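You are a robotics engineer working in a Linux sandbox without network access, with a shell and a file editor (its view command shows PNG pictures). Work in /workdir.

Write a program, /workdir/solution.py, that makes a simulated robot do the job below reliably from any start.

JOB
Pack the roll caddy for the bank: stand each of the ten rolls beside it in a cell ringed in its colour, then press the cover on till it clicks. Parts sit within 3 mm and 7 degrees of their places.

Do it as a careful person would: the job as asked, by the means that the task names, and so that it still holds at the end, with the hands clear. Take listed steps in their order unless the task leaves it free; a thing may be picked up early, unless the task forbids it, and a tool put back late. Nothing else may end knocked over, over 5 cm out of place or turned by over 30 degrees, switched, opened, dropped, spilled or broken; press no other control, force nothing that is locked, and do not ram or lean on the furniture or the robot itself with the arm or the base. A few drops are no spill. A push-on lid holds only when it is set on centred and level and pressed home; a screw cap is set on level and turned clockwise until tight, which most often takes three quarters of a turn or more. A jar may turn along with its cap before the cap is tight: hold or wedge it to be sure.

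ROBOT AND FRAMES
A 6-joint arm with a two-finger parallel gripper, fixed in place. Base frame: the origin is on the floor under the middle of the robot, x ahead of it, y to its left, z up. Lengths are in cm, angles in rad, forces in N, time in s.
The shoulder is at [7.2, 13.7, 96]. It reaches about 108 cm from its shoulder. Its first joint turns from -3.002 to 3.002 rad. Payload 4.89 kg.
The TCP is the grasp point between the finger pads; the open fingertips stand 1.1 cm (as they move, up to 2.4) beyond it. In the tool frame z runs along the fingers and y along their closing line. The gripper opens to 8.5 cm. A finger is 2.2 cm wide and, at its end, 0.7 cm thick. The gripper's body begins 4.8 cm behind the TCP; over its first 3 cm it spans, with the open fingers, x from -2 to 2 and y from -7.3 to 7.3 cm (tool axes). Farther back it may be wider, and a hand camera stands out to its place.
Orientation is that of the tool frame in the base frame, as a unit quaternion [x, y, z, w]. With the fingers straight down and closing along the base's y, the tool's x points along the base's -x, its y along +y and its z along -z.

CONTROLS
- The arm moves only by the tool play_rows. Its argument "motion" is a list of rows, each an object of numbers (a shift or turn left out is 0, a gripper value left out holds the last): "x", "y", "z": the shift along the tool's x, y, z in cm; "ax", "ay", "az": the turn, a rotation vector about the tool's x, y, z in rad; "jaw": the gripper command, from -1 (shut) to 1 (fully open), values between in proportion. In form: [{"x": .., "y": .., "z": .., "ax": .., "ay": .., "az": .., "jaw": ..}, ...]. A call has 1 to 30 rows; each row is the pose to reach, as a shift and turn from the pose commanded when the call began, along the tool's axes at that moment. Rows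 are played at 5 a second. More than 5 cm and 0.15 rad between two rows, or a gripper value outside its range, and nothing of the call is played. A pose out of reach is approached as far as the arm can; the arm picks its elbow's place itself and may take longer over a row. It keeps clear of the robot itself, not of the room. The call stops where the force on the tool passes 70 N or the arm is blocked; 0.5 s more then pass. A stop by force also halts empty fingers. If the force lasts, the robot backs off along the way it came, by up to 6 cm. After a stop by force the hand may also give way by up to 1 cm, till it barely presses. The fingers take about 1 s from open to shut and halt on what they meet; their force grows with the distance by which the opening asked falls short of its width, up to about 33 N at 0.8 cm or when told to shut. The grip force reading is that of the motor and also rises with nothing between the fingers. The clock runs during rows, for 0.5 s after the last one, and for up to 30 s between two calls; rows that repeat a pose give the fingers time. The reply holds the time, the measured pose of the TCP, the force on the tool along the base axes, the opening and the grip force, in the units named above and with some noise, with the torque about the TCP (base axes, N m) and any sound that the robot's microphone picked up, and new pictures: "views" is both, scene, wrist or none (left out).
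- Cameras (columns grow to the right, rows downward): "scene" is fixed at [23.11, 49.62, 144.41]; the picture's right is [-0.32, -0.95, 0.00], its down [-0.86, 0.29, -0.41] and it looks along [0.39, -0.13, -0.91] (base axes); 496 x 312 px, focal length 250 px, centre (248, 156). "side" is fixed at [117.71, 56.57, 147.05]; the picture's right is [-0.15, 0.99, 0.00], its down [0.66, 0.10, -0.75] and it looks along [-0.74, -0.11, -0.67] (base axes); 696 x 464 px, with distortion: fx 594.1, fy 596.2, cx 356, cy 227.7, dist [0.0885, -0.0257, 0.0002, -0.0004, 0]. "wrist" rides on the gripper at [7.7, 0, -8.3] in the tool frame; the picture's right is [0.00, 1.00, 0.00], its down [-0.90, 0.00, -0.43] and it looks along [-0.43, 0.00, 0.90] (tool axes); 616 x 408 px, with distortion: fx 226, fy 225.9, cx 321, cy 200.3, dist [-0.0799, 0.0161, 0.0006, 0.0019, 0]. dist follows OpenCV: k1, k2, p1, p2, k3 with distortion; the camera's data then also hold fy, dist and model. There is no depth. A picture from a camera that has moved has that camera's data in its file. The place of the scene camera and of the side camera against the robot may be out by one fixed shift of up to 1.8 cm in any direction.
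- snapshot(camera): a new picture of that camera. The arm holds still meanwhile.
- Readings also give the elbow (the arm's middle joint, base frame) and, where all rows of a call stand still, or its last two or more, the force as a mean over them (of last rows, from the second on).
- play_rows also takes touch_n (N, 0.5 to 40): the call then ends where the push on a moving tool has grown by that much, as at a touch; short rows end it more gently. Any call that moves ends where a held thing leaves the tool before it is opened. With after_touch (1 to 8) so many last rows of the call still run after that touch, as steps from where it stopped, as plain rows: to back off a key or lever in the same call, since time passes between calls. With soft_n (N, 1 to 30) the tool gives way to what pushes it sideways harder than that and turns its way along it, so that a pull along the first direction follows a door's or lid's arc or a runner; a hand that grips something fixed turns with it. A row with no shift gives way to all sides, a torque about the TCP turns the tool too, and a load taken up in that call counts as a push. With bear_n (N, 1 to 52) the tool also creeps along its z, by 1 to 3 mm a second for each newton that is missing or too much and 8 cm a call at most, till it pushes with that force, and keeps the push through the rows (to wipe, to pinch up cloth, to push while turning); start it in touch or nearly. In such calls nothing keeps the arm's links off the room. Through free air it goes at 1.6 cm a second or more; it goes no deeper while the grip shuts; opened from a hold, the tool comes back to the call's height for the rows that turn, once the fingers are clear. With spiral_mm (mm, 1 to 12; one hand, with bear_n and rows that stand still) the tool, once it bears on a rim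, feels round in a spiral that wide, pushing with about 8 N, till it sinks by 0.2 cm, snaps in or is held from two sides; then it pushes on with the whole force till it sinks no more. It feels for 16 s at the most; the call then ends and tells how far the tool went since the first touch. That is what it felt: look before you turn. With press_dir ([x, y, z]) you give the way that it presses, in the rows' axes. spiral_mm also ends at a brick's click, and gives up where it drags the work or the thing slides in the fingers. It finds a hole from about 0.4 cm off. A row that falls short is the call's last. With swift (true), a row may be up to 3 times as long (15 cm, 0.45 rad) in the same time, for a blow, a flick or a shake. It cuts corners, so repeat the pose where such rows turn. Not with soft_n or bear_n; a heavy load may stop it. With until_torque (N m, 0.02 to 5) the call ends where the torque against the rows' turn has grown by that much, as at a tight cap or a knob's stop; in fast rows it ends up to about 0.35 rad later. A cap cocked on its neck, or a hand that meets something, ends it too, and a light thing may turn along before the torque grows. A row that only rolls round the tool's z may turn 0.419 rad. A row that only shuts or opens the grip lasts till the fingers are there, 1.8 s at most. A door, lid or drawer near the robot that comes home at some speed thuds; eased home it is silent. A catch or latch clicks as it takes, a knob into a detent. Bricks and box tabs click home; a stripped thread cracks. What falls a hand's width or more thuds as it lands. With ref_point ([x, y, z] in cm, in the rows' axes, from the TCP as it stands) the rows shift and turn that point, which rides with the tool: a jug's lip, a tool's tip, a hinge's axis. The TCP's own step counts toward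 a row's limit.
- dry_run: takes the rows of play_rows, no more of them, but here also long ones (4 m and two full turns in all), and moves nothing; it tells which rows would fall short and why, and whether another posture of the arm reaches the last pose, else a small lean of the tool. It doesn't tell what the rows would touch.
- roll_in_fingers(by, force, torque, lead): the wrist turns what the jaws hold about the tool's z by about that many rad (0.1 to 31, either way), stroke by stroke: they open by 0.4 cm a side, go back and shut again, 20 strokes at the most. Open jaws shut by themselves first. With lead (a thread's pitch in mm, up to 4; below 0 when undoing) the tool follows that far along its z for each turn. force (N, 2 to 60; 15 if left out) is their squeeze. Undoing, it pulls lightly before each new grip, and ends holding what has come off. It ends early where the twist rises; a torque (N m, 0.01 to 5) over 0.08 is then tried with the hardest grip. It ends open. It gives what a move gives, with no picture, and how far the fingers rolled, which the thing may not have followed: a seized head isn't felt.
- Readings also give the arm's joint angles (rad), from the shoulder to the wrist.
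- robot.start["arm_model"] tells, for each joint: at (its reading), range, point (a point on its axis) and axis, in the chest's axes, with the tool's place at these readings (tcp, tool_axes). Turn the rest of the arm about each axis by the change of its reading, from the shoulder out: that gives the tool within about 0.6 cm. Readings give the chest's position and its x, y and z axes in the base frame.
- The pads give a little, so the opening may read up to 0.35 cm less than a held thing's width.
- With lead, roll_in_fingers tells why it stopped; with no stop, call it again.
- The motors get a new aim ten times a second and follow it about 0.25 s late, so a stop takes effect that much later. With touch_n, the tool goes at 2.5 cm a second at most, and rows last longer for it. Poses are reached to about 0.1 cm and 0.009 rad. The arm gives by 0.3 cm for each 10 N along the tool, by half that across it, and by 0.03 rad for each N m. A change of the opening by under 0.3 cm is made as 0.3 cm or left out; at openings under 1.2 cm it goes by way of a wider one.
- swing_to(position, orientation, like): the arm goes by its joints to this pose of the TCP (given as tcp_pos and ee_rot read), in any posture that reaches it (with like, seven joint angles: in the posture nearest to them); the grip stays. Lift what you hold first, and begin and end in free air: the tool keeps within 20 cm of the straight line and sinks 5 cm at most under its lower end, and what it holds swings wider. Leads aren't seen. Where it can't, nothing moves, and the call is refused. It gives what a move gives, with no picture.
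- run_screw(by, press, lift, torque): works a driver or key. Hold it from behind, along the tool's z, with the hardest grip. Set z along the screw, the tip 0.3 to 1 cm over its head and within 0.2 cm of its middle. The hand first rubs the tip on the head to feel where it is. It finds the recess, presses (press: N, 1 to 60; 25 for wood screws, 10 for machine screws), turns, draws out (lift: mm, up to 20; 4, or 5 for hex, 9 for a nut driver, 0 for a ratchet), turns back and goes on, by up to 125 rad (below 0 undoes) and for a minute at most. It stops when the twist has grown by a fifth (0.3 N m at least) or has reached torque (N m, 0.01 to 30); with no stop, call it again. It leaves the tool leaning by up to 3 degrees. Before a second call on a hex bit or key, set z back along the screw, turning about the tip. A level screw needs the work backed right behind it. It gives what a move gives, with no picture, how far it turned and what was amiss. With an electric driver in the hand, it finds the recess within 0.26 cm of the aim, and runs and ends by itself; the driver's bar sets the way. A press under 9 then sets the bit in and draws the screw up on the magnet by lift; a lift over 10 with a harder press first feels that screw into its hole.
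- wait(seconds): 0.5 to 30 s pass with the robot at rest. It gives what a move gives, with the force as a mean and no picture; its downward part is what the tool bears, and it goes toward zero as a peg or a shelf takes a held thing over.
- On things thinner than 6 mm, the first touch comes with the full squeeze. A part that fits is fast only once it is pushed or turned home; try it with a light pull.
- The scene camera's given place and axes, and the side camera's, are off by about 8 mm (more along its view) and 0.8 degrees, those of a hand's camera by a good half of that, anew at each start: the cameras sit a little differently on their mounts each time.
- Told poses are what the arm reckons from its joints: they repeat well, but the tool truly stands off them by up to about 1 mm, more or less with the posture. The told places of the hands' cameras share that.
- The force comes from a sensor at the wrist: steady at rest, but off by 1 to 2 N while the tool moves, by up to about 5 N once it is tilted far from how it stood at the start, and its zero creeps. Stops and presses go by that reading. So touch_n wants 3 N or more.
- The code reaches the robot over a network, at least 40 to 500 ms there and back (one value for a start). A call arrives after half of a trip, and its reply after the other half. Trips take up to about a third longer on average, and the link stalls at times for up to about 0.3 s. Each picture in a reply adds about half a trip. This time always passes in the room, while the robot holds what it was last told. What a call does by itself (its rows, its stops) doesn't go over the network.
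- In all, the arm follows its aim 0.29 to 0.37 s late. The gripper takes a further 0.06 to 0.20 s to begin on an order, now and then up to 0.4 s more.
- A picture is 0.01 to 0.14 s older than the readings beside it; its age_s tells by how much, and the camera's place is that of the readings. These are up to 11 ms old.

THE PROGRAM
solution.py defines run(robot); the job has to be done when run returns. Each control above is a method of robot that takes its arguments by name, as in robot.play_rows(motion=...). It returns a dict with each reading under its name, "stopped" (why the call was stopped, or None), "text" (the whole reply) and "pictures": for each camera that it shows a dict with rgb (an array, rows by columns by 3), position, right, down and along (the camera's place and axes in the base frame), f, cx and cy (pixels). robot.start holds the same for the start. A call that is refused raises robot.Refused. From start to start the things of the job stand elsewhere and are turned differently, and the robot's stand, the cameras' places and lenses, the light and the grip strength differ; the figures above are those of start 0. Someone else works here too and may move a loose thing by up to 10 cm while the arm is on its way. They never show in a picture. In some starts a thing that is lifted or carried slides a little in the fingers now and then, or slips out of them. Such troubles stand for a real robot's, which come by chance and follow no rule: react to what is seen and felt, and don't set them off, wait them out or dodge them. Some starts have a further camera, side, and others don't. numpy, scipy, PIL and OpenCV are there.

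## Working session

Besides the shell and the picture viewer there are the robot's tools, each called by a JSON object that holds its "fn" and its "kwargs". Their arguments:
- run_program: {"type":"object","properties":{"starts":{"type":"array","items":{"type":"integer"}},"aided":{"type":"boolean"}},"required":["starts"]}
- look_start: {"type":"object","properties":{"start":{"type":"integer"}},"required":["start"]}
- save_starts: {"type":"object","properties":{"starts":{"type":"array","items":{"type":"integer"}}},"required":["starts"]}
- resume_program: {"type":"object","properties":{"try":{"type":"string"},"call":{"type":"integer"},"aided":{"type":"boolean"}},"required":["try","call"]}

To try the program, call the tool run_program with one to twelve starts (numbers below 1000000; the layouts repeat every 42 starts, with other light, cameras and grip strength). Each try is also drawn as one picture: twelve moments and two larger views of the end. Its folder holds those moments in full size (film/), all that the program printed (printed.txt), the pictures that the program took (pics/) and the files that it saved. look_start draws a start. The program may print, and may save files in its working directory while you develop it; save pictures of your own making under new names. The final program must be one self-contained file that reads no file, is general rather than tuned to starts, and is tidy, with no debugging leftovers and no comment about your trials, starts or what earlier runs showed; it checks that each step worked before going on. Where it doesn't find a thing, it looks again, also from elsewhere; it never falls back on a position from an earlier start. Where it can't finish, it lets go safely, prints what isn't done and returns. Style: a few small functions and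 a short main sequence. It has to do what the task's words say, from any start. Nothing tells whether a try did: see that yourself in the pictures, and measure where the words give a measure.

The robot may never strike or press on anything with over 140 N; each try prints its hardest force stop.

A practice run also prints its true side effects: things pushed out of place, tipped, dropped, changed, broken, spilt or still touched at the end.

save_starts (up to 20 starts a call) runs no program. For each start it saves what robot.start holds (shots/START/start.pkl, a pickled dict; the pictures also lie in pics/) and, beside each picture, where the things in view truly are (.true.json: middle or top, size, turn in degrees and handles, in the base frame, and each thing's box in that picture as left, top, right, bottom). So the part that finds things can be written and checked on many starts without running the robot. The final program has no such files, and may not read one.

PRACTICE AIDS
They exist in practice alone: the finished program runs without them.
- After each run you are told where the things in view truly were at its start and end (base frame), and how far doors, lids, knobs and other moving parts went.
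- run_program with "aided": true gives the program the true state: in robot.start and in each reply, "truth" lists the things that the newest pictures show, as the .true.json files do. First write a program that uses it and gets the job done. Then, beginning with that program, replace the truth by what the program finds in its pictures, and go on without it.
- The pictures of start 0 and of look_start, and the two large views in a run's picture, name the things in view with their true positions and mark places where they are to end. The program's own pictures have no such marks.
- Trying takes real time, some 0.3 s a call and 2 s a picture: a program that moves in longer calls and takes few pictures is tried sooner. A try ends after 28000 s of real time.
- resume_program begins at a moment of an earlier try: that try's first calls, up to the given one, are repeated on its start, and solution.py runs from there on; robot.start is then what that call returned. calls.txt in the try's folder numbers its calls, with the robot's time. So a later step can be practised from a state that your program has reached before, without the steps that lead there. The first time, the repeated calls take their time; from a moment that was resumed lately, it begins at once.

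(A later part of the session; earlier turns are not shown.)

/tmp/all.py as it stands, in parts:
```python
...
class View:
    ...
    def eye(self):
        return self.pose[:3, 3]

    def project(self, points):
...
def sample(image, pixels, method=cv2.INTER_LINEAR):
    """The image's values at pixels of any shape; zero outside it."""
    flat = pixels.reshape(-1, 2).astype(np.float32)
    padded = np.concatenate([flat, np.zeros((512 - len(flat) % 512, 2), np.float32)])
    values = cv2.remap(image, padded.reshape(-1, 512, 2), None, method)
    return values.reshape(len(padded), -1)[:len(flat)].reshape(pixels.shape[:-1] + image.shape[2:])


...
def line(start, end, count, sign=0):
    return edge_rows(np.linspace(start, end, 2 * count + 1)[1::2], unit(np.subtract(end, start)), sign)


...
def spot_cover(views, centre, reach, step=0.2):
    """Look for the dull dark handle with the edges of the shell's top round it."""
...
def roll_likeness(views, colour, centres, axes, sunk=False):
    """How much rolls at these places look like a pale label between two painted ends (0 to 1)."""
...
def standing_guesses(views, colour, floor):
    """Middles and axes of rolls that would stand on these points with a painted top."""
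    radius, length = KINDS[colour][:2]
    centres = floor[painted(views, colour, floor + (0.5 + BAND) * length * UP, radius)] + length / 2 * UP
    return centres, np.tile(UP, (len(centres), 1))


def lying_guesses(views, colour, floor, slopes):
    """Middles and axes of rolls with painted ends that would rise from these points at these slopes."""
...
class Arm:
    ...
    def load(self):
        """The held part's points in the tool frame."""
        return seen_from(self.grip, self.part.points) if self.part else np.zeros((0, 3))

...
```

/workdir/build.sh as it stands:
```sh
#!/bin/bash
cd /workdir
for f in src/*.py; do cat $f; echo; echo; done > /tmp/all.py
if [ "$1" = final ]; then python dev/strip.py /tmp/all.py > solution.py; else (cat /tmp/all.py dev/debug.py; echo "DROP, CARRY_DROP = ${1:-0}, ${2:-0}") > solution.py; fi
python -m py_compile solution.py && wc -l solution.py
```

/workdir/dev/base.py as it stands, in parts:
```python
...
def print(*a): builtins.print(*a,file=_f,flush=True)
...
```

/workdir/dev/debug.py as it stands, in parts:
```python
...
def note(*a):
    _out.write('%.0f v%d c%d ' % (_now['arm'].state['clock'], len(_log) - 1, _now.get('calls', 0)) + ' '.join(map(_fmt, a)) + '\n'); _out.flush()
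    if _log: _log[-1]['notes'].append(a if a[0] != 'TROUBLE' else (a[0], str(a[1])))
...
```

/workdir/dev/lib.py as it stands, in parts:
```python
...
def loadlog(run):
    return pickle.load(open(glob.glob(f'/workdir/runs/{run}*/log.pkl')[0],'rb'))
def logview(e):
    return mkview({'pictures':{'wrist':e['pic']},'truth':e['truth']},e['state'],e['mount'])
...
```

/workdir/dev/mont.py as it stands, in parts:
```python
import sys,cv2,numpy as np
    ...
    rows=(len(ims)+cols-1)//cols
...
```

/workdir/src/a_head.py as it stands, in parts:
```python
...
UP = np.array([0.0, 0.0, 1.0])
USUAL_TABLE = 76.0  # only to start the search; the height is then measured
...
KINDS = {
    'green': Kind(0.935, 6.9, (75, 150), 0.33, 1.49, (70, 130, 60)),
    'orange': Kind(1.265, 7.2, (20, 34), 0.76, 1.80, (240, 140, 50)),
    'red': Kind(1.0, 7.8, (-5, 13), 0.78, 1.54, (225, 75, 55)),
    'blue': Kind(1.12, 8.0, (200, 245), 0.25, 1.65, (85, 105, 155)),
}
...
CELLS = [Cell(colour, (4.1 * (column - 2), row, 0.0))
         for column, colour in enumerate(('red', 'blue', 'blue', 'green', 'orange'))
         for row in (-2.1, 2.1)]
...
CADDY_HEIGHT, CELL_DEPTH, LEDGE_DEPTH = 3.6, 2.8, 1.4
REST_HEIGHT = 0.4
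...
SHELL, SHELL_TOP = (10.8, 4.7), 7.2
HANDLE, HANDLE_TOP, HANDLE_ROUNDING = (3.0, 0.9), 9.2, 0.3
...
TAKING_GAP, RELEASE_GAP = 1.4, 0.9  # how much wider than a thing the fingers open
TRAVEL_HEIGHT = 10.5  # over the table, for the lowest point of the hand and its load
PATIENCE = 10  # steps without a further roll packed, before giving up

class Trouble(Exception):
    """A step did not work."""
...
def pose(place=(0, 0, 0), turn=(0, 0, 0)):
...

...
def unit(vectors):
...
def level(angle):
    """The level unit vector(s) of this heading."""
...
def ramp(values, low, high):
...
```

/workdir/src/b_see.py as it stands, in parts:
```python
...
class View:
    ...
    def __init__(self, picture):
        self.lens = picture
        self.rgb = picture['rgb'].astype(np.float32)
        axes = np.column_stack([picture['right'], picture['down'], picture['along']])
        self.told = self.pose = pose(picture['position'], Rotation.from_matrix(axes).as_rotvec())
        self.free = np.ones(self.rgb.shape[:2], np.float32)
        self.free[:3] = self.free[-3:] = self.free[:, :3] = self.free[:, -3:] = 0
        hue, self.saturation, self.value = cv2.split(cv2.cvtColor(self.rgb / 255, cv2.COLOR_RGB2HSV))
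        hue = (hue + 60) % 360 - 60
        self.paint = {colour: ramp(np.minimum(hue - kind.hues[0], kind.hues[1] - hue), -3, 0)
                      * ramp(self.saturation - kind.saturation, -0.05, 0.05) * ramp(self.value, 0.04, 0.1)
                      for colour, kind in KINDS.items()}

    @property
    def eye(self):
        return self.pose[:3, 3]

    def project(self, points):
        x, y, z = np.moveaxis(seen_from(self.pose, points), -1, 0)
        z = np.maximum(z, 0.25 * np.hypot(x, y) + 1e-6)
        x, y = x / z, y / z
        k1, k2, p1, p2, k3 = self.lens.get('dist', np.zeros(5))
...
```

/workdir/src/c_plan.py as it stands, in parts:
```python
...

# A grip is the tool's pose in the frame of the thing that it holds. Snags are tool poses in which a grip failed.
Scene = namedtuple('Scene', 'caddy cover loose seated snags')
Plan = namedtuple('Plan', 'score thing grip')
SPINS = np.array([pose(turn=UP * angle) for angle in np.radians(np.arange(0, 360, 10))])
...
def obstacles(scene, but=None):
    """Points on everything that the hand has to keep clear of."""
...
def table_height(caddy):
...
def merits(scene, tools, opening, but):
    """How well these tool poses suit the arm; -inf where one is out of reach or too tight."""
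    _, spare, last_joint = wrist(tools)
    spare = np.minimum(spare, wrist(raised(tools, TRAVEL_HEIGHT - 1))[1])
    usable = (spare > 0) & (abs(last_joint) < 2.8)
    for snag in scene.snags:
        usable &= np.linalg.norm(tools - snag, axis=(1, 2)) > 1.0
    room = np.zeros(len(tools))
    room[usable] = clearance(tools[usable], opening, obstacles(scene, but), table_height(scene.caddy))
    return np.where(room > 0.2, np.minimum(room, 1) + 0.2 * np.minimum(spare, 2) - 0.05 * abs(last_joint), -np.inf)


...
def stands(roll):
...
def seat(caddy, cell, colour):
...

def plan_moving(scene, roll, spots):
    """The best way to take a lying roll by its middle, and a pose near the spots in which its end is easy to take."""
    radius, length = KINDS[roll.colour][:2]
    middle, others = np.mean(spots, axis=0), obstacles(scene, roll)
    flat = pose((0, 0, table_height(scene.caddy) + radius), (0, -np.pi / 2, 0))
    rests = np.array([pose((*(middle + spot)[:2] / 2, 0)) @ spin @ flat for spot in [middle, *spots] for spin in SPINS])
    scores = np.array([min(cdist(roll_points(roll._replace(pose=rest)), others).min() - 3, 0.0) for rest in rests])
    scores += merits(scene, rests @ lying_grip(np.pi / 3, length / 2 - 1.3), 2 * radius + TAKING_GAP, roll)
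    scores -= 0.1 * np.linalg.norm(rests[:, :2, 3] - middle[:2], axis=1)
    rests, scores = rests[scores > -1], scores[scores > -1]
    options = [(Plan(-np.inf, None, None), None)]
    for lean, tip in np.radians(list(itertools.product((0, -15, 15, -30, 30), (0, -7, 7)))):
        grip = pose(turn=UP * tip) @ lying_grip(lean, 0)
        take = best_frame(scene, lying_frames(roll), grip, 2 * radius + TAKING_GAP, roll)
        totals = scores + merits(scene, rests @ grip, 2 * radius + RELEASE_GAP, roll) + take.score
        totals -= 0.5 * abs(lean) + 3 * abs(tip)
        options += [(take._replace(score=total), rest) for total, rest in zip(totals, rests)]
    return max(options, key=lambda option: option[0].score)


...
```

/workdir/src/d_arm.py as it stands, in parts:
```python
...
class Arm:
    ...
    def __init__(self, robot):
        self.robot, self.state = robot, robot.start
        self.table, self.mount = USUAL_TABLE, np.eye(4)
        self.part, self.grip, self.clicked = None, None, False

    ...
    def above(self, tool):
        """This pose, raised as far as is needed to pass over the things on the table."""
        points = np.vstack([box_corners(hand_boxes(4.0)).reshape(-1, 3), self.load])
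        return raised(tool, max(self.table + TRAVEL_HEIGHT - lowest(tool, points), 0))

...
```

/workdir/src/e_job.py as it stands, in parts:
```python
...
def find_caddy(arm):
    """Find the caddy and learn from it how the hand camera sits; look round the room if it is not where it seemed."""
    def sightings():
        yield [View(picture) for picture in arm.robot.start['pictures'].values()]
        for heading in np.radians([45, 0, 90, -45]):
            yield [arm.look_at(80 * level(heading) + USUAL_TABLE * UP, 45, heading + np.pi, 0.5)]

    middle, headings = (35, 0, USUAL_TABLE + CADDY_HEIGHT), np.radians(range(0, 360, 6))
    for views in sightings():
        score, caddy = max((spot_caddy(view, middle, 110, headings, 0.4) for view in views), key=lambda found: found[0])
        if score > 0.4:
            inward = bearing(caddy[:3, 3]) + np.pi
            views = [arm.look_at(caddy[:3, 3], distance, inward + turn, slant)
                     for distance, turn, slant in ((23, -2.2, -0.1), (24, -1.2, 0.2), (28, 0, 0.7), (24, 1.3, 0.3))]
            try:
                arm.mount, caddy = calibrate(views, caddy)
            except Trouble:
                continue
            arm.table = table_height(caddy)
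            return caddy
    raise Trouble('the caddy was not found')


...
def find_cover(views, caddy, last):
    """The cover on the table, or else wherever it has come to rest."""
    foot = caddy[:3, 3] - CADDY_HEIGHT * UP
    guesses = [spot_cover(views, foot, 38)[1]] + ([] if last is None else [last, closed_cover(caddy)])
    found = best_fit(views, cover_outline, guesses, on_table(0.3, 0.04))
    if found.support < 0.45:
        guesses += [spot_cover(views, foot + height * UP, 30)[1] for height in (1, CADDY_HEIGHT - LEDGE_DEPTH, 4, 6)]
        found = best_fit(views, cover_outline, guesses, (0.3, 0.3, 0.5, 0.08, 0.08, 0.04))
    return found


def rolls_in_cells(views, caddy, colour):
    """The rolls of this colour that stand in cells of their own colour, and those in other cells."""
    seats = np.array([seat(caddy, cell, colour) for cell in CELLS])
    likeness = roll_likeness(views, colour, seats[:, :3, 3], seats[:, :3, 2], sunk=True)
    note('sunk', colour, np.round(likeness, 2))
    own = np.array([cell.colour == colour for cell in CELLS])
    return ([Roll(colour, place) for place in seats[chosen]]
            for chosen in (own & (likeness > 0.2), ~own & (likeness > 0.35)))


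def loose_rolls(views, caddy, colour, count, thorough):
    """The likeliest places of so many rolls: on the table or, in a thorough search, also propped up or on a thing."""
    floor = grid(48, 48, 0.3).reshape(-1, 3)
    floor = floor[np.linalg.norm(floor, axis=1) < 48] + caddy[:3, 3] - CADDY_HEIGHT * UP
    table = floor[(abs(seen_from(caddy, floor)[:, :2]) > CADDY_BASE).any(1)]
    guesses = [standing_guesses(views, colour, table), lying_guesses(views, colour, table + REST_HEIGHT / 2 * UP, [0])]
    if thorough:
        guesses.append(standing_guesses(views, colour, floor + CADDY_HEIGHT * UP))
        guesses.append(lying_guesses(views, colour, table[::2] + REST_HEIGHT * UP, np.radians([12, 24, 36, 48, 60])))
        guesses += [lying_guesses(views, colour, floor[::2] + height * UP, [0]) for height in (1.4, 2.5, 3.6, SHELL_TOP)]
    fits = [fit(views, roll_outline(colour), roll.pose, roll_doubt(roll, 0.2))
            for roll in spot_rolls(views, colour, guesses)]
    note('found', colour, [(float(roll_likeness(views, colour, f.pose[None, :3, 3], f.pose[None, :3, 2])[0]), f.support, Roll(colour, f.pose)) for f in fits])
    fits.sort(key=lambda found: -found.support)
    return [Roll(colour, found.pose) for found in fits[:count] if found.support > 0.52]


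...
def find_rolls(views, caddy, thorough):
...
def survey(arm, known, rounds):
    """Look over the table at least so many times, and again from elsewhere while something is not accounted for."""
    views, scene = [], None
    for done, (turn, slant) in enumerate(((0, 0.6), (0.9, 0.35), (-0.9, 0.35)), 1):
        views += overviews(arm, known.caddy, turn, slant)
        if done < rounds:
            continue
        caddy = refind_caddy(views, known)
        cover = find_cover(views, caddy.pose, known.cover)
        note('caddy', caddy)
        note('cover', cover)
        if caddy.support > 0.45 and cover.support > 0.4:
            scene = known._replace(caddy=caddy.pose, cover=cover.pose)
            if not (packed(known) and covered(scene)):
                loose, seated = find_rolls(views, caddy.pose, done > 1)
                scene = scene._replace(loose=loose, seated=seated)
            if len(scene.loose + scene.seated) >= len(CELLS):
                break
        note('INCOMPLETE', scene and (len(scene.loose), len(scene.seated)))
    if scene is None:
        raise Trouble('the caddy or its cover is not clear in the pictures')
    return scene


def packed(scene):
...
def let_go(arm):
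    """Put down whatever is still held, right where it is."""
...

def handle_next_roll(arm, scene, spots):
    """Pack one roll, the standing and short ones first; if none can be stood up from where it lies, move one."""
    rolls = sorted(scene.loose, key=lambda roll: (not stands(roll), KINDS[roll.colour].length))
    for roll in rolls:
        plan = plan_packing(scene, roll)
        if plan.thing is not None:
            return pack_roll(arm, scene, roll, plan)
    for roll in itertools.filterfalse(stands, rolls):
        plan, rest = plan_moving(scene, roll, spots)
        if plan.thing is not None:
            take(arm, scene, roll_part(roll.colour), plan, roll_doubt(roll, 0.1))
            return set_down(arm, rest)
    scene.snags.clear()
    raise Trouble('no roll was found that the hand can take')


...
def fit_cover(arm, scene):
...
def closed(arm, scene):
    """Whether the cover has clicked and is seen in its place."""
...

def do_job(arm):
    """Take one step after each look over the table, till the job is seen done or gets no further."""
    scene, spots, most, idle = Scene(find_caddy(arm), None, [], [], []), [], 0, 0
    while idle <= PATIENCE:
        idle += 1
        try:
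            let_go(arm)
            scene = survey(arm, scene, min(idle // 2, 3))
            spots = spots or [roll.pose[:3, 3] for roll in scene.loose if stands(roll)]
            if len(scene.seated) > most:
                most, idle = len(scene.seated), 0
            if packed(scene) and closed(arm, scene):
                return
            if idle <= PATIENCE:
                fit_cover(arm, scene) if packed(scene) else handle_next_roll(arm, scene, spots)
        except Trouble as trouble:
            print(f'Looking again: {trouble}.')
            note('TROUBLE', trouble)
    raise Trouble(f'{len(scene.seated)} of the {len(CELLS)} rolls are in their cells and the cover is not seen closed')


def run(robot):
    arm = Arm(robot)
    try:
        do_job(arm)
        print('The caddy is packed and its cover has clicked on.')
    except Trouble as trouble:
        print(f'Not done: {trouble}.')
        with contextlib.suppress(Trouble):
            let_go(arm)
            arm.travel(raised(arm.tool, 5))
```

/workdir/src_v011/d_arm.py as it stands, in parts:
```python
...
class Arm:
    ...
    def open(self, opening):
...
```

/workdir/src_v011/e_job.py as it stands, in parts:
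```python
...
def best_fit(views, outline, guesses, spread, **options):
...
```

```bash
cd /workdir && grep "found red" runs/013_start33/out.txt | tail -2 | cut -c1-500;  grep "found red" runs/013_start29/out.txt | tail -1 | cut -c1-400; grep "found red" runs/013_start28/out.txt | tail -1 | cut -c1-400; cat > /tmp/p.py <<'E'
import sys; sys.path.insert(0,'/workdir/dev')
from lib import *
rows=[]
for run,P in (('013_start33',(34.6,76.1,77)),('013_start29',(49.7,59.5,77)),('013_start28',(38.3,59.4,77))):
    L=loadlog(run); row=[]; col='red'
    for e in L[-9:]:
        v=logview(e); p=v.project(np.array(P,float))
        ims=[cv2.resize(cv2.getRectSubPix(np.ascontiguousarray(im),(80,80),(float(np.clip(p[0],0,615)),float(np.clip(p[1],0,407)))),None,fx=2,fy=2,interpolation=cv2.INTER_CUBIC) for im in (v.rgb[...,::-1].astype(np.uint8),cv2.cvtColor((v.paint[col]*255).astype(np.uint8),cv2.COLOR_GRAY2BGR))]
        row.append(np.vstack(ims))
    rows.append(np.hstack(row))
cv2.imwrite('/tmp/v.png',np.vstack(rows))
E
python /tmp/p.py
```

```text
1253 v188 c477 found red ((0.16 0.26 |[70.92 77.08 79.87]e[20.32 -6.02  2.57]))
1253 v188 c477 found red ((0.16 0.26 |[70.92 77.08 79.87]e[20.32 -6.02  2.57]))
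1578 v216 c560 found red ((0.14 0.30 |[85.54 63.19 79.93]e[20.84 -5.71  2.63]))
2248 v297 c764 found red ((0.24 0.33 -[98.39 60.63 79.15]e[32.19 14.63 -1.25]) (0.19 0.26 |[81.87 59.53 79.88]e[15.67 13.53 -0.52]) (0.04 0.27 -[97.98 59.71 79.91]e[31.78 13.71 -0.49]))
```

View /tmp/v.png

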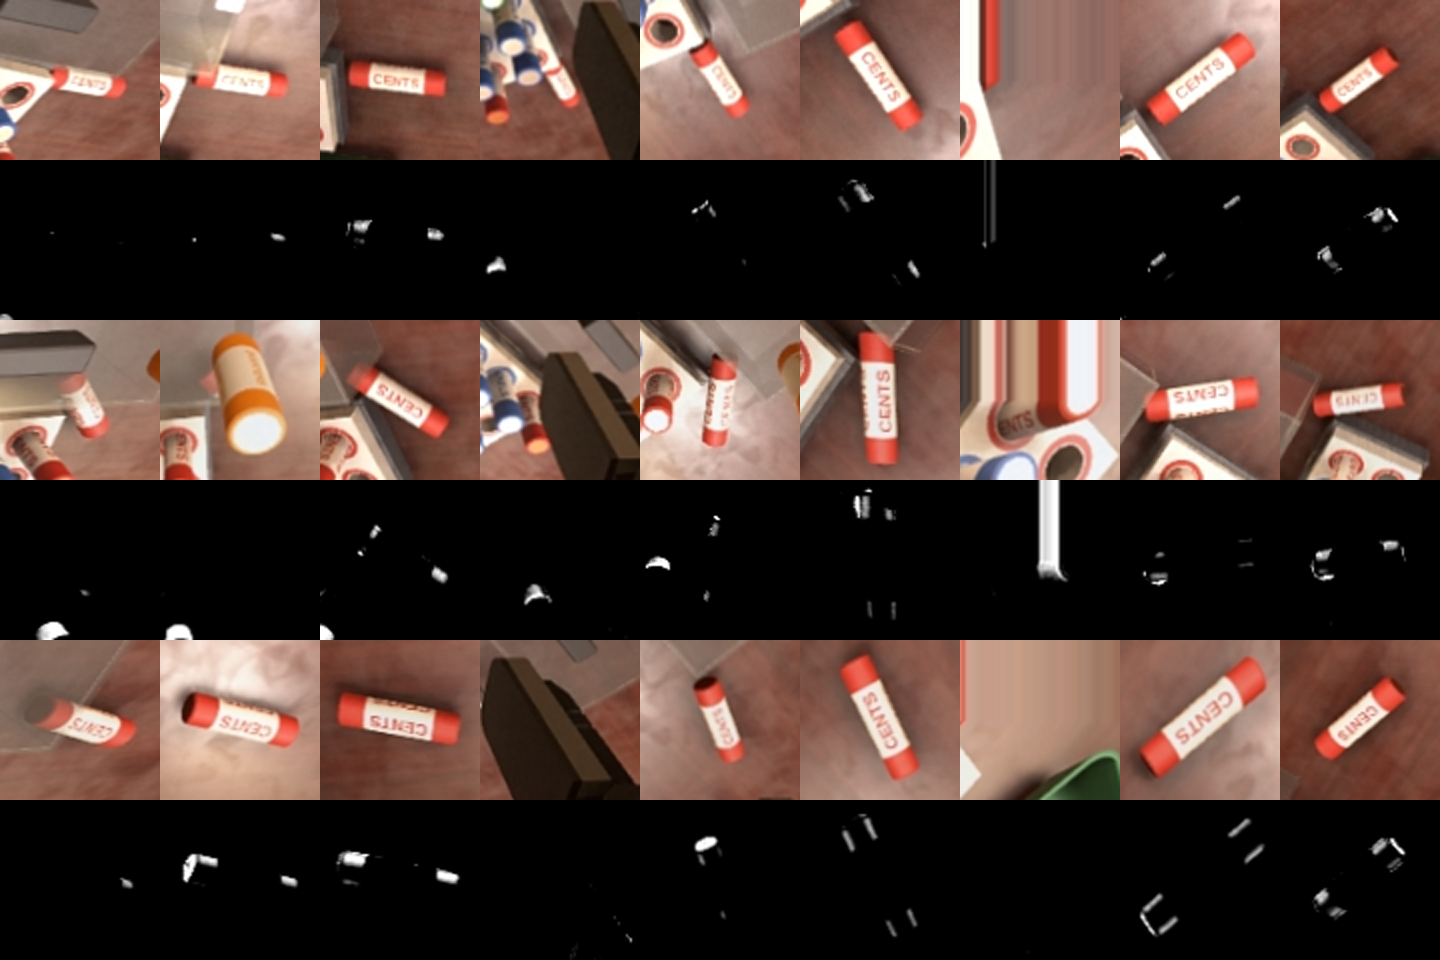

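```bash
cd /workdir && cat > dev/col2.py <<'E'
from lib import *
import collections
D=collections.defaultdict(list); rng=np.random.default_rng(0)
for d in sorted(glob.glob('/workdir/runs/01[023]_*')):
    L=pickle.load(open(d+'/log.pkl','rb'))
    for e in L[4:110:2]:
        if len(e['load']): continue
        v=logview(e); hsv=cv2.cvtColor(v.rgb/255,cv2.COLOR_RGB2HSV); hsv[...,0]=(hsv[...,0]+60)%360-60
        for t in e['truth'] or []:
            if 'coin roll' in t['name'] and t['centre'][2]>70 and (t['tilt']<3 or t['tilt']>177 or abs(t['tilt']-90)<2):
                c=t['name'].split()[0]; r,l=KINDS[c][:2]; ly=abs(t['tilt']-90)<2
                ax=level(np.radians(t['yaw']+90)) if ly else UP; C=np.array(t['centre'])
                side=np.cross(ax,unit(v.eye-C))
                if np.linalg.norm(side)<.4: continue
                side=unit(side); fr=np.cross(side,ax)
                for key,hs in ((c,(.39,-.39) if ly else (.39,)),('label',(0,.1))):
                    P=v.project(np.array([C+h*l*ax+r*(np.cos(a)*fr+np.sin(a)*side) for h in hs for a in (-.5,0,.5)]))
                    if sample(v.free,P).min()>.9: D[key,ly].append(sample(hsv,P,cv2.INTER_NEAREST))
                if not ly and C[2]<80 or ly and C[2]<77.3:
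                    P=v.project(np.r_[C[:2],76]+4*level(rng.uniform(0,7,4)))
                    if sample(v.free,P).min()>.9: D['table',0].append(sample(hsv,P,cv2.INTER_NEAREST))
D={k:np.vstack(x) for k,x in D.items()}; pickle.dump(D,open('/tmp/col2.pkl','wb'))
im=np.full((420,420*4,3),255,np.uint8)
for k,x in D.items(): print(k,len(x),*[np.percentile(x[:,i],[10,25,50,75,90]).round(2) for i in range(3)])
for j,c in enumerate(KINDS):
    h=KINDS[c].hues
    for k,colr in ((('table',0),(150,150,150)),(('label',False),(0,200,200)),(('label',True),(0,200,200)),((c,False),(255,0,0)),((c,True),(0,0,255))):
        x=D.get(k,np.zeros((0,3))); x=x[(x[:,0]>h[0]-4)&(x[:,0]<h[1]+(12 if c=='orange' else 4))]
        for p in x[rng.permutation(len(x))[:1500]]: cv2.circle(im,(int(j*420+10+p[2]*400),int(410-p[1]*400)),1,colr,-1)
    for g in range(0,11): cv2.line(im,(j*420+10,410-g*40),(j*420+410,410-g*40),(220,220,220)); cv2.line(im,(j*420+10+g*40,10),(j*420+10+g*40,410),(220,220,220))
cv2.imwrite('/tmp/v.png',im)
E
cd dev; python col2.py
```

```text
('label', False) 23700 [18.35 24.18 27.69 33.   51.43] [0.23 0.3  0.36 0.46 0.55] [0.4  0.49 0.61 0.75 0.88]
('table', 0) 4540 [12.76 14.72 17.65 22.5  28.01] [0.23 0.32 0.42 0.51 0.58] [0.37 0.45 0.54 0.65 0.84]
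('blue', True) 7698 [215.87 216.82 217.85 219.   220.27] [0.46 0.5  0.54 0.57 0.59] [0.42 0.51 0.61 0.69 0.75]
('label', True) 10068 [16.67 26.25 34.82 55.71 69.23] [0.03 0.07 0.12 0.19 0.25] [0.6  0.73 0.89 0.99 1.  ]
('orange', False) 3225 [23.33 24.43 25.63 26.61 27.34] [0.87 0.89 0.92 0.94 0.96] [0.53 0.6  0.7  0.8  0.89]
('red', False) 3354 [6.09 6.53 7.01 7.56 8.16] [0.81 0.83 0.85 0.87 0.89] [0.44 0.51 0.6  0.7  0.78]
('green', False) 3084 [ 81.29  97.5  108.75 116.47 121.5 ] [0.46 0.48 0.5  0.52 0.55] [0.24 0.29 0.34 0.4  0.45]
('blue', False) 1968 [216.24 217.73 219.38 221.63 225.47] [0.32 0.42 0.49 0.54 0.57] [0.26 0.31 0.38 0.44 0.51]
('green', True) 852 [ 95.63 114.78 121.94 125.71 128.06] [0.36 0.39 0.44 0.48 0.52] [0.35 0.45 0.53 0.63 0.71]
('orange', True) 222 [27.29 28.52 30.18 32.53 34.42] [0.49 0.56 0.68 0.79 0.88] [0.84 0.93 0.97 1.   1.  ]
('red', True) 558 [ 5.84  6.24  6.87 14.21 28.14] [0.22 0.46 0.64 0.73 0.77] [0.35 0.63 0.88 0.96 1.  ]
```

View /tmp/v.png

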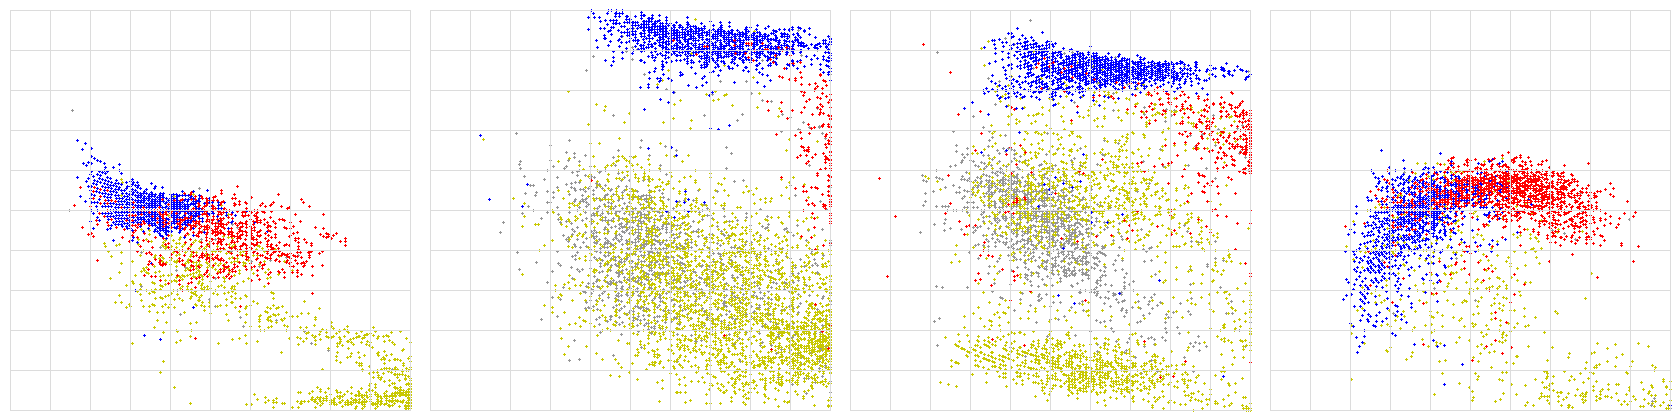

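```bash
cd /workdir && python - <<'E'
f='src/b_see.py'; s=open(f).read()
a=s.index("        self.paint = {"); b=s.index("    @property")
s=s[:a]+'''        paling = 1 - 0.35 * ramp(self.value, 0.6, 1.0)  # strong light washes the colours out
        self.paint = {colour: ramp(np.minimum(hue - kind.hues[0], kind.hues[1] - hue), -3, 0)
                      * ramp(self.saturation - paling * kind.saturation, -0.05, 0.05) * ramp(self.value, 0.04, 0.1)
                      for colour, kind in KINDS.items()}

'''+s[b:]
open(f,'w').write(s)
f='src/a_head.py'; s=open(f).read(); s=s.replace('(20, 34), 0.76','(20, 39), 0.76'); open(f,'w').write(s)
E
cat > dev/t9.py <<'E'
# replay surveys of aided runs with the current code and compare with the truth
from lib import *
import lib
def surveys(L):
    for i,e in enumerate(L):
        N=[n for n in e['notes'] if n[0]=='caddy']
        if N:
            j=i
            while j>4 and not any(n[0] in('take','grip','TROUBLE') for n in L[j-1]['notes']) and i-j<8: j-=1
            j=i+1-(i+1-j)//3*3
            yield j,i,N[0][1][1]
def truths(E):
    T={}
    for e in E:
        for t in e['truth'] or []:
            if 'coin roll' in t['name']: T[t['name'].split()[0],tuple(np.round(t['centre']))]=t
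    return list(T.values())
if __name__=='__main__':
  for d in sorted(sum([glob.glob(f'/workdir/runs/{a}*') for a in sys.argv[1:]],[])):
    L=pickle.load(open(d+'/log.pkl','rb')); seen=set(); n=0; worst=0
    for j,i,C in surveys(L):
        T=truths(L[j:i+1]); key=(tuple(sorted((t['name'],tuple(np.round(t['centre']))) for t in T if t['tilt']%180>3 and t['name'][0]!='b' or abs(t['centre'][2]-77.5)>.15 and t['name'][0]=='b' and t['tilt']%180>3 and t['tilt']<170)),i-j>2)
        if key in seen: continue
        seen.add(key); n+=1
        views=[logview(x) for x in L[j:i+1]]; t0=time.time()
        loose,seated=find_rolls(views,C,i-j>2); R=loose+seated; worst=max(worst,time.time()-t0)
        near=lambda r,t: t['name'].startswith(r.colour) and np.linalg.norm(r.pose[:3,3]-t['centre'])<.7
        miss=[(t['name'][:3],t['centre'],t['tilt']) for t in T if not any(near(r,t) for r in R)]
        false=[(r.colour,r.pose[:3,3].round(1).tolist()) for r in R if not any(near(r,t) for t in T)]
        if miss or false: print('  ',d[-11:],f'v{j}-{i}','MISS',miss,'FALSE',false,flush=True)
    print(d[-11:],n,'surveys','%.0fs'%worst,flush=True)
E
cd dev; export OMP_NUM_THREADS=1 OPENBLAS_NUM_THREADS=1; (python t9.py 012 > /tmp/a.txt &  python t9.py 013 > /tmp/b.txt; wait); cat /tmp/a.txt /tmp/b.txt | cut -c1-260
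```

```text
012_start22 2 surveys 2s
012_start23 2 surveys 2s
012_start24 4 surveys 3s
012_start25 11 surveys 3s
012_start26 2 surveys 2s
012_start27 2 surveys 3s
   013_start28 v28-30 MISS [('ora', [62.3, 44.1, 82.3], 28)] FALSE []
   013_start28 v28-33 MISS [('ora', [62.3, 44.1, 82.3], 28)] FALSE []
   013_start28 v74-79 MISS [('ora', [62.5, 45.2, 81.4], 62)] FALSE []
   013_start28 v84-92 MISS [('ora', [62.5, 45.2, 81.4], 62)] FALSE []
   013_start28 v105-107 MISS [('ora', [63.2, 35.1, 78.9], 58), ('ora', [62.5, 45.2, 81.4], 62)] FALSE []
   013_start28 v105-110 MISS [('ora', [62.5, 45.2, 81.4], 62)] FALSE []
   013_start28 v116-118 MISS [('ora', [62.5, 45.2, 81.4], 62)] FALSE []
   013_start28 v116-121 MISS [('ora', [62.5, 45.2, 81.4], 62)] FALSE []
   013_start28 v126-128 MISS [('ora', [62.5, 45.2, 81.4], 62)] FALSE []
   013_start28 v126-131 MISS [('ora', [62.5, 45.2, 81.4], 62)] FALSE []
   013_start28 v147-149 MISS [('blu', [59.5, 33.4, 78.0], 77), ('ora', [62.5, 45.2, 81.4], 62)] FALSE []
   013_start28 v147-152 MISS [('ora', [62.5, 45.2, 81.4], 62)] FALSE []
   013_start28 v158-160 MISS [('ora', [62.5, 45.2, 81.4], 62)] FALSE []
   013_start28 v158-163 MISS [('ora', [62.5, 45.2, 81.4], 62)] FALSE []
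013_start28 16 surveys 5s
   013_start29 v40-42 MISS [('ora', [45.7, 53.4, 86.8], 0)] FALSE []
   013_start29 v40-45 MISS [('ora', [45.7, 53.4, 86.8], 0)] FALSE []
013_start29 4 surveys 5s
   013_start30 v32-34 MISS [('red', [45.4, 72.5, 80.6], 90)] FALSE []
   013_start30 v50-52 MISS [('red', [45.4, 72.5, 80.6], 90)] FALSE []
   013_start30 v60-62 MISS [('red', [45.4, 72.5, 80.6], 90)] FALSE []
   013_start30 v71-73 MISS [('red', [45.3, 72.6, 80.6], 90)] FALSE []
   013_start30 v82-84 MISS [('red', [45.3, 72.6, 80.6], 90)] FALSE []
   013_start30 v92-94 MISS [('red', [45.3, 72.6, 80.6], 90)] FALSE []
   013_start30 v115-117 MISS [('red', [45.3, 72.6, 80.6], 90)] FALSE []
   013_start30 v174-182 MISS [('blu', [14.3, 25.7, 1.1], 90)] FALSE []
013_start30 17 surveys 6s
   013_start31 v8-10 MISS [('gre', [48.4, 75.0, 80.6], 90)] FALSE []
   013_start31 v23-25 MISS [('gre', [48.4, 75.0, 80.6], 90), ('ora', [39.6, 80.3, 78.3], 72)] FALSE [('orange', [40.2, 80.8, 77.5])]
   013_start31 v23-28 MISS [('ora', [39.6, 80.3, 78.3], 72)] FALSE []
   013_start31 v66-68 MISS [('gre', [48.4, 75.0, 80.6], 90)] FALSE []
   013_start31 v82-84 MISS [('gre', [48.1, 74.6, 80.5], 90)] FALSE []
   013_start31 v89-91 MISS [('gre', [48.1, 74.6, 80.5], 90)] FALSE []
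   013_start31 v96-98 MISS [('blu', [79.9, 58.7, 1.1], 90), ('gre', [48.1, 74.6, 80.5], 90)] FALSE []
   013_start31 v96-101 MISS [('blu', [79.9, 58.7, 1.1], 90)] FALSE []
   013_start31 v106-108 MISS [('blu', [79.9, 58.7, 1.1], 90), ('gre', [48.1, 74.6, 80.5], 90)] FALSE []
   013_start31 v106-111 MISS [('blu', [79.9, 58.7, 1.1], 90)] FALSE []
   013_start31 v127-129 MISS [('blu', [79.9, 58.7, 1.1], 90), ('gre', [48.1, 74.6, 80.5], 90)] FALSE []
   013_start31 v127-132 MISS [('blu', [79.9, 58.7, 1.1], 90)] FALSE []
   013_start31 v137-139 MISS [('blu', [79.9, 58.7, 1.1], 90), ('gre', [48.1, 74.6, 80.5], 90)] FALSE []
   013_start31 v137-142 MISS [('blu', [79.9, 58.7, 1.1], 90)] FALSE []
   013_start31 v148-150 MISS [('blu', [79.9, 58.7, 1.1], 90), ('gre', [48.1, 74.6, 80.5], 90)] FALSE []
   013_start31 v148-153 MISS [('blu', [79.9, 58.7, 1.1], 90)] FALSE []
013_start31 21 surveys 5s
013_start32 8 surveys 2s
013_start33 3 surveys 2s
```

```bash
cd /workdir && grep -E "cover|closed|INCOMP" runs/013_start32/out.txt | tail -24 | cut -c1-190; grep -E "TROUBLE|take|SPIRAL|lowered" runs/013_start29/out.txt | grep -B8 "does not go" | cut -c1-190
```

```text
669 v76 c278 cover S0.60[55.32 41.4  75.99]e[-0.08 -0.1  -0.01]
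737 v87 c309 cover S0.60[55.32 41.4  75.99]e[-0.08 -0.1  -0.01]
786 v91 c323 cover S0.67[55.06 41.12 75.99]e[-0.14 -0.08 -0.01]
845 v96 c345 cover S0.59[55.1  41.13 75.99]e[-0.1  -0.07 -0.01]
845 v96 c345 closed [  3.84 -14.03  -2.2 ] [0. 0. 1.]
854 v97 c347 take cover S0.90[55.1  41.16 75.99]e[-0.1  -0.04 -0.01] [55.1  41.13 75.99]e[-0.1  -0.07 -0.01]
865 v97 c352 TROUBLE the cover slipped out of the fingers
873 v100 c358 cover S0.71[62.35 53.39 79.47]e[ 0.03 -0.08 -0.09]
873 v100 c358 closed [ 0.22 -0.22  1.28] [-0.056  0.151  0.987]
894 v101 c360 take cover S0.38[62.1  52.78 79.47]e[-0.3  -1.12 -0.13] [62.35 53.39 79.47]e[-0.05 -0.51 -0.13]
894 v101 c360 TROUBLE the cover is not where it was seen
903 v104 c366 cover S0.46[63.07 54.46 78.19]e[-0.23  1.36 -0.71]
903 v104 c366 closed [-0.05  1.03  0.  ] [0. 0. 1.]
912 v105 c368 take cover S0.26[62.97 54.12 78.19]e[-0.33  1.12 -0.71] [63.07 54.46 78.19]e[-0.23  1.46 -0.71]
912 v105 c368 TROUBLE the cover is not where it was seen
920 v108 c374 cover S0.48[62.98 54.57 78.19]e[ 0.58  0.67 -1.41]
920 v108 c374 closed [-0.16  1.05  0.  ] [0. 0. 1.]
920 v108 c374 TROUBLE the hand cannot get at the cover
944 v114 c386 cover S0.74[63.1  53.12 78.79]e[ 0.01 -0.1  -0.12]
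944 v114 c386 closed [0.96 0.13 0.6 ] [-0.067  0.001  0.998]
977 v115 c388 take cover S0.77[63.09 53.2  78.79]e[ 0.01 -0.03 -0.12] [63.1  53.12 78.79]e[ 0.01 -0.1  -0.12]
986 v116 c394 grip cover S0.82[62.35 53.68 86.51]e[-0.06 -0.03  0.01] S0.82[62.35 53.68 86.51]e[-0.06 -0.03  0.01] [62.35 53.66 86.44]e[-0.05 -0.04 -0.06]
1038 v122 c415 cover S0.74[62.33 53.75 78.19]e[-0.07 -0.15 -0.01]
1038 v122 c415 closed [-0.03  0.01  0.  ] [0. 0. 1.]
232 v29 c97 TROUBLE the orange roll slipped out of the fingers
300 v39 c117 take red roll S0.75[46.5  70.59 79.93]e[ 0.   -0.01  0.03] [46.58 70.57 79.93]e[ 0.08 -0.03  0.03]
310 v39 c122 TROUBLE the red roll slipped out of the fingers
376 v49 c142 take red roll S0.77[44.16 59.56 79.93]e[-0.04 -0.04  0.03] [44.22 59.57 79.93]e[ 0.02 -0.03  0.03]
397 v50 c151 lowered [ 0.03  0.04 -0.03] (-0.20 0.30 -0.50)
465 v60 c173 take blue roll S0.84[65.65 26.75 77.51]e[-0.05  0.05  0.01] [65.67 26.75 77.51]e[-0.03  0.05  0.01]
493 v61 c184 lowered [ 0.07  0.02 -0.13] (2.20 1.00 -1.50)
564 v71 c206 take blue roll S0.82[75.16 35.9  77.52]e[-0.04  0.    0.02] [75.15 35.91 77.54]e[-0.05  0.01  0.04]
620 v74 c233 TROUBLE the blue roll does not go into its cell
```

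```bash
cd /workdir && python - <<'E'
f='src/e_job.py'; s=open(f).read()
def sub(a,b):
    global s
    assert a in s,a
    s=s.replace(a,b)
sub('''    if found.support < 0.45:
        guesses += [spot_cover(views, foot + height * UP, 30)[1] for height in (1, CADDY_HEIGHT - LEDGE_DEPTH, 4, 6)]
        found = best_fit(views, cover_outline, guesses, (0.3, 0.3, 0.5, 0.08, 0.08, 0.04))
    return found
''','''    if found.support > 0.55:
        return found
    guesses += [spot_cover(views, foot + height * UP, 30)[1] for height in (1.5, 3, 4.5, 6)]
    askew = best_fit(views, cover_outline, guesses, (0.3, 0.3, 0.5, 0.08, 0.08, 0.04))
    return askew if askew.support > found.support + 0.15 else found
''')
sub('''        guesses.append(standing_guesses(views, colour, floor + CADDY_HEIGHT * UP))
        guesses.append(lying_guesses(views, colour, table[::2] + REST_HEIGHT * UP, np.radians([12, 24, 36, 48, 60])))
        guesses += [lying_guesses(views, colour, floor[::2] + height * UP, [0]) for height in (1.4, 2.5, 3.6, SHELL_TOP)]
''','''        slopes = np.radians([0, 12, 24, 36, 48, 60])
        guesses += [standing_guesses(views, colour, floor + height * UP) for height in (CADDY_HEIGHT, SHELL_TOP)]
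        guesses += [lying_guesses(views, colour, floor[::2] + height * UP, slopes)
                    for height in (REST_HEIGHT, 2.4, CADDY_HEIGHT, SHELL_TOP)]
''')
sub('''                scene = scene._replace(loose=loose, seated=seated)
''','''                spots = known.spots or [roll.pose[:3, 3] for roll in loose if stands(roll)]
                scene = scene._replace(loose=loose, seated=seated, spots=spots)
''')
sub('''not clear in the pictures')
    return scene
''','''not clear in the pictures')
    arm.skyline = obstacles(scene)[:, 2].max()
    return scene
''')
sub("arm.table = table_height(caddy)","arm.table, arm.skyline = table_height(caddy), table_height(caddy) + HANDLE_TOP")
sub("    if found.support < 0.45:\n        raise Trouble(f'the {part","    if found.support < 0.5:\n        raise Trouble(f'the {part")
sub("def handle_next_roll(arm, scene, spots)","def handle_next_roll(arm, scene)")
sub("plan_moving(scene, roll, spots)","plan_moving(scene, roll)")
i=s.index('def do_job'); j=s.index('def run(')
s=s[:i]+'''def pack_caddy(arm):
    """Take one step after each look over the table, till the job is seen done or gets no further."""
    scene, most, idle = Scene(find_caddy(arm), None, [], [], [], []), 0, 0
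    while idle < PATIENCE:
        idle += 1
        try:
            let_go(arm)
            scene = survey(arm, scene, min(idle // 2, 3))
            if len(scene.seated) > most:
                most, idle = len(scene.seated), 0
            if not packed(scene):
                handle_next_roll(arm, scene)
            elif not closed(arm, scene):
                fit_cover(arm, scene)
            else:
                return
        except Trouble as trouble:
            print(f'Looking again: {trouble}.')
            note('TROUBLE', trouble)
    raise Trouble(f'{len(scene.seated)} of {len(CELLS)} rolls were seen in their cells, and the cover not closed')


'''+s[j:].replace('do_job','pack_caddy')
open(f,'w').write(s)
f='src/a_head.py'; s=open(f).read()
sub("TRAVEL_HEIGHT = 10.5  # over the table, for the lowest point of the hand and its load\nPATIENCE = 10","HEADROOM = 1.3  # over the tallest thing, for the lowest point of the hand and its load on their way\nPATIENCE = 15")
open(f,'w').write(s)
f='src/d_arm.py'; s=open(f).read()
sub("self.table, self.mount = USUAL_TABLE, np.eye(4)","self.table, self.skyline, self.mount = USUAL_TABLE, USUAL_TABLE + HANDLE_TOP, np.eye(4)")
sub("self.table + TRAVEL_HEIGHT -","self.skyline + HEADROOM -")
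open(f,'w').write(s)
f='src/c_plan.py'; s=open(f).read()
sub("TRAVEL_HEIGHT - 1","HANDLE_TOP + 0.3")
sub("""# A grip is the tool's pose in the frame of the thing that it holds. Snags are tool poses in which a grip failed.
Scene = namedtuple('Scene', 'caddy cover loose seated snags')
""","""# Spots are places on the table where rolls stood at first; snags are tool poses in which a grip failed.
Scene = namedtuple('Scene', 'caddy cover loose seated spots snags')
# A grip is the tool's pose in the frame of the thing that it holds.
""")
sub("def plan_moving(scene, roll, spots):","def plan_moving(scene, roll):")
sub("    middle, others = np.mean(spots","    spots = scene.spots or [roll.pose[:3, 3]]\n    middle, others = np.mean(spots")
open(f,'w').write(s)
E
grep -n TRAVEL src/*.py; cat > /tmp/s.py <<'E'
import sys; sys.path.insert(0,'/workdir/dev')
from t9 import *
import collections
P=collections.defaultdict(list)
for d in sorted(glob.glob('/workdir/runs/01[023]_*')):
    L=pickle.load(open(d+'/log.pkl','rb')); last=None
    for j,i,C in list(surveys(L))[::2]:
        T=truths(L[j:i+1]); views=[logview(x) for x in L[j:i+1]]
        if any(t['name']=='caddy cover' and t['centre'][2]>81 for e in L[j:i+1] for t in e['truth']): continue
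        for col in KINDS:
            seats=np.array([seat(C,c,col) for c in CELLS]); lk=roll_likeness(views,col,seats[:,:3,3],seats[:,:3,2],sunk=True)
            for c,S,l in zip(CELLS,seats,lk):
                there=any(t['name'].startswith(col) and np.linalg.norm(S[:3,3]-t['centre'])<.6 for t in T)
                P[col,there,c.colour==col].append((round(float(l),2),d[-11:],i))
for k,v in sorted(P.items()): print(k,len(v),sorted(v,reverse=not k[1])[:4])
E
python /tmp/s.py
```

```text
('blue', False, False) 1560 [(0.11, '013_start33', 6), (0.09, '013_start33', 16), (0.04, '013_start28', 145), (0.04, '013_start28', 124)]
('blue', False, True) 625 [(0.04, '012_start24', 95), (0.04, '012_start24', 76), (0.04, '012_start24', 6), (0.03, '012_start24', 58)]
('blue', True, True) 415 [(0.58, '012_start27', 140), (0.59, '/010_start6', 72), (0.59, '012_start27', 121), (0.61, '012_start27', 157)]
('green', False, False) 2080 [(0.22, '012_start25', 6), (0.21, '013_start31', 57), (0.21, '012_start27', 62), (0.2, '012_start26', 56)]
('green', False, True) 109 [(0.01, '012_start25', 64), (-0.0, '013_start33', 6), (0.0, '013_start33', 6), (0.0, '013_start32', 76)]
('green', True, True) 411 [(0.19, '013_start28', 213), (0.2, '013_start28', 174), (0.2, '013_start28', 195), (0.21, '013_start28', 187)]
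('orange', False, False) 2080 [(0.1, '013_start28', 30), (0.09, '013_start28', 160), (0.09, '013_start28', 53), (0.08, '013_start28', 219)]
('orange', False, True) 189 [(0.02, '013_start28', 69), (0.01, '013_start29', 216), (0.01, '013_start29', 120), (0.01, '013_start29', 53)]
('orange', True, True) 331 [(0.51, '012_start26', 56), (0.52, '013_start31', 153), (0.52, '013_start31', 171), (0.55, '012_start25', 184)]
('red', False, False) 2080 [(0.03, '013_start30', 62), (0.02, '013_start30', 55), (0.02, '013_start30', 42), (0.02, '013_start30', 34)]
('red', False, True) 255 [(0.02, '013_start28', 118), (0.01, '013_start32', 25), (0.01, '013_start32', 6), (0.01, '013_start28', 124)]
('red', True, True) 265 [(0.45, '013_start31', 94), (0.47, '013_start31', 101), (0.47, '013_start31', 255), (0.48, '013_start31', 87)]
```

```bash
cd /workdir && sed -i 's/own & (likeness > 0.2)/own \& (likeness > 0.15)/' src/e_job.py && ./build.sh
```

```text
1154 solution.py
```

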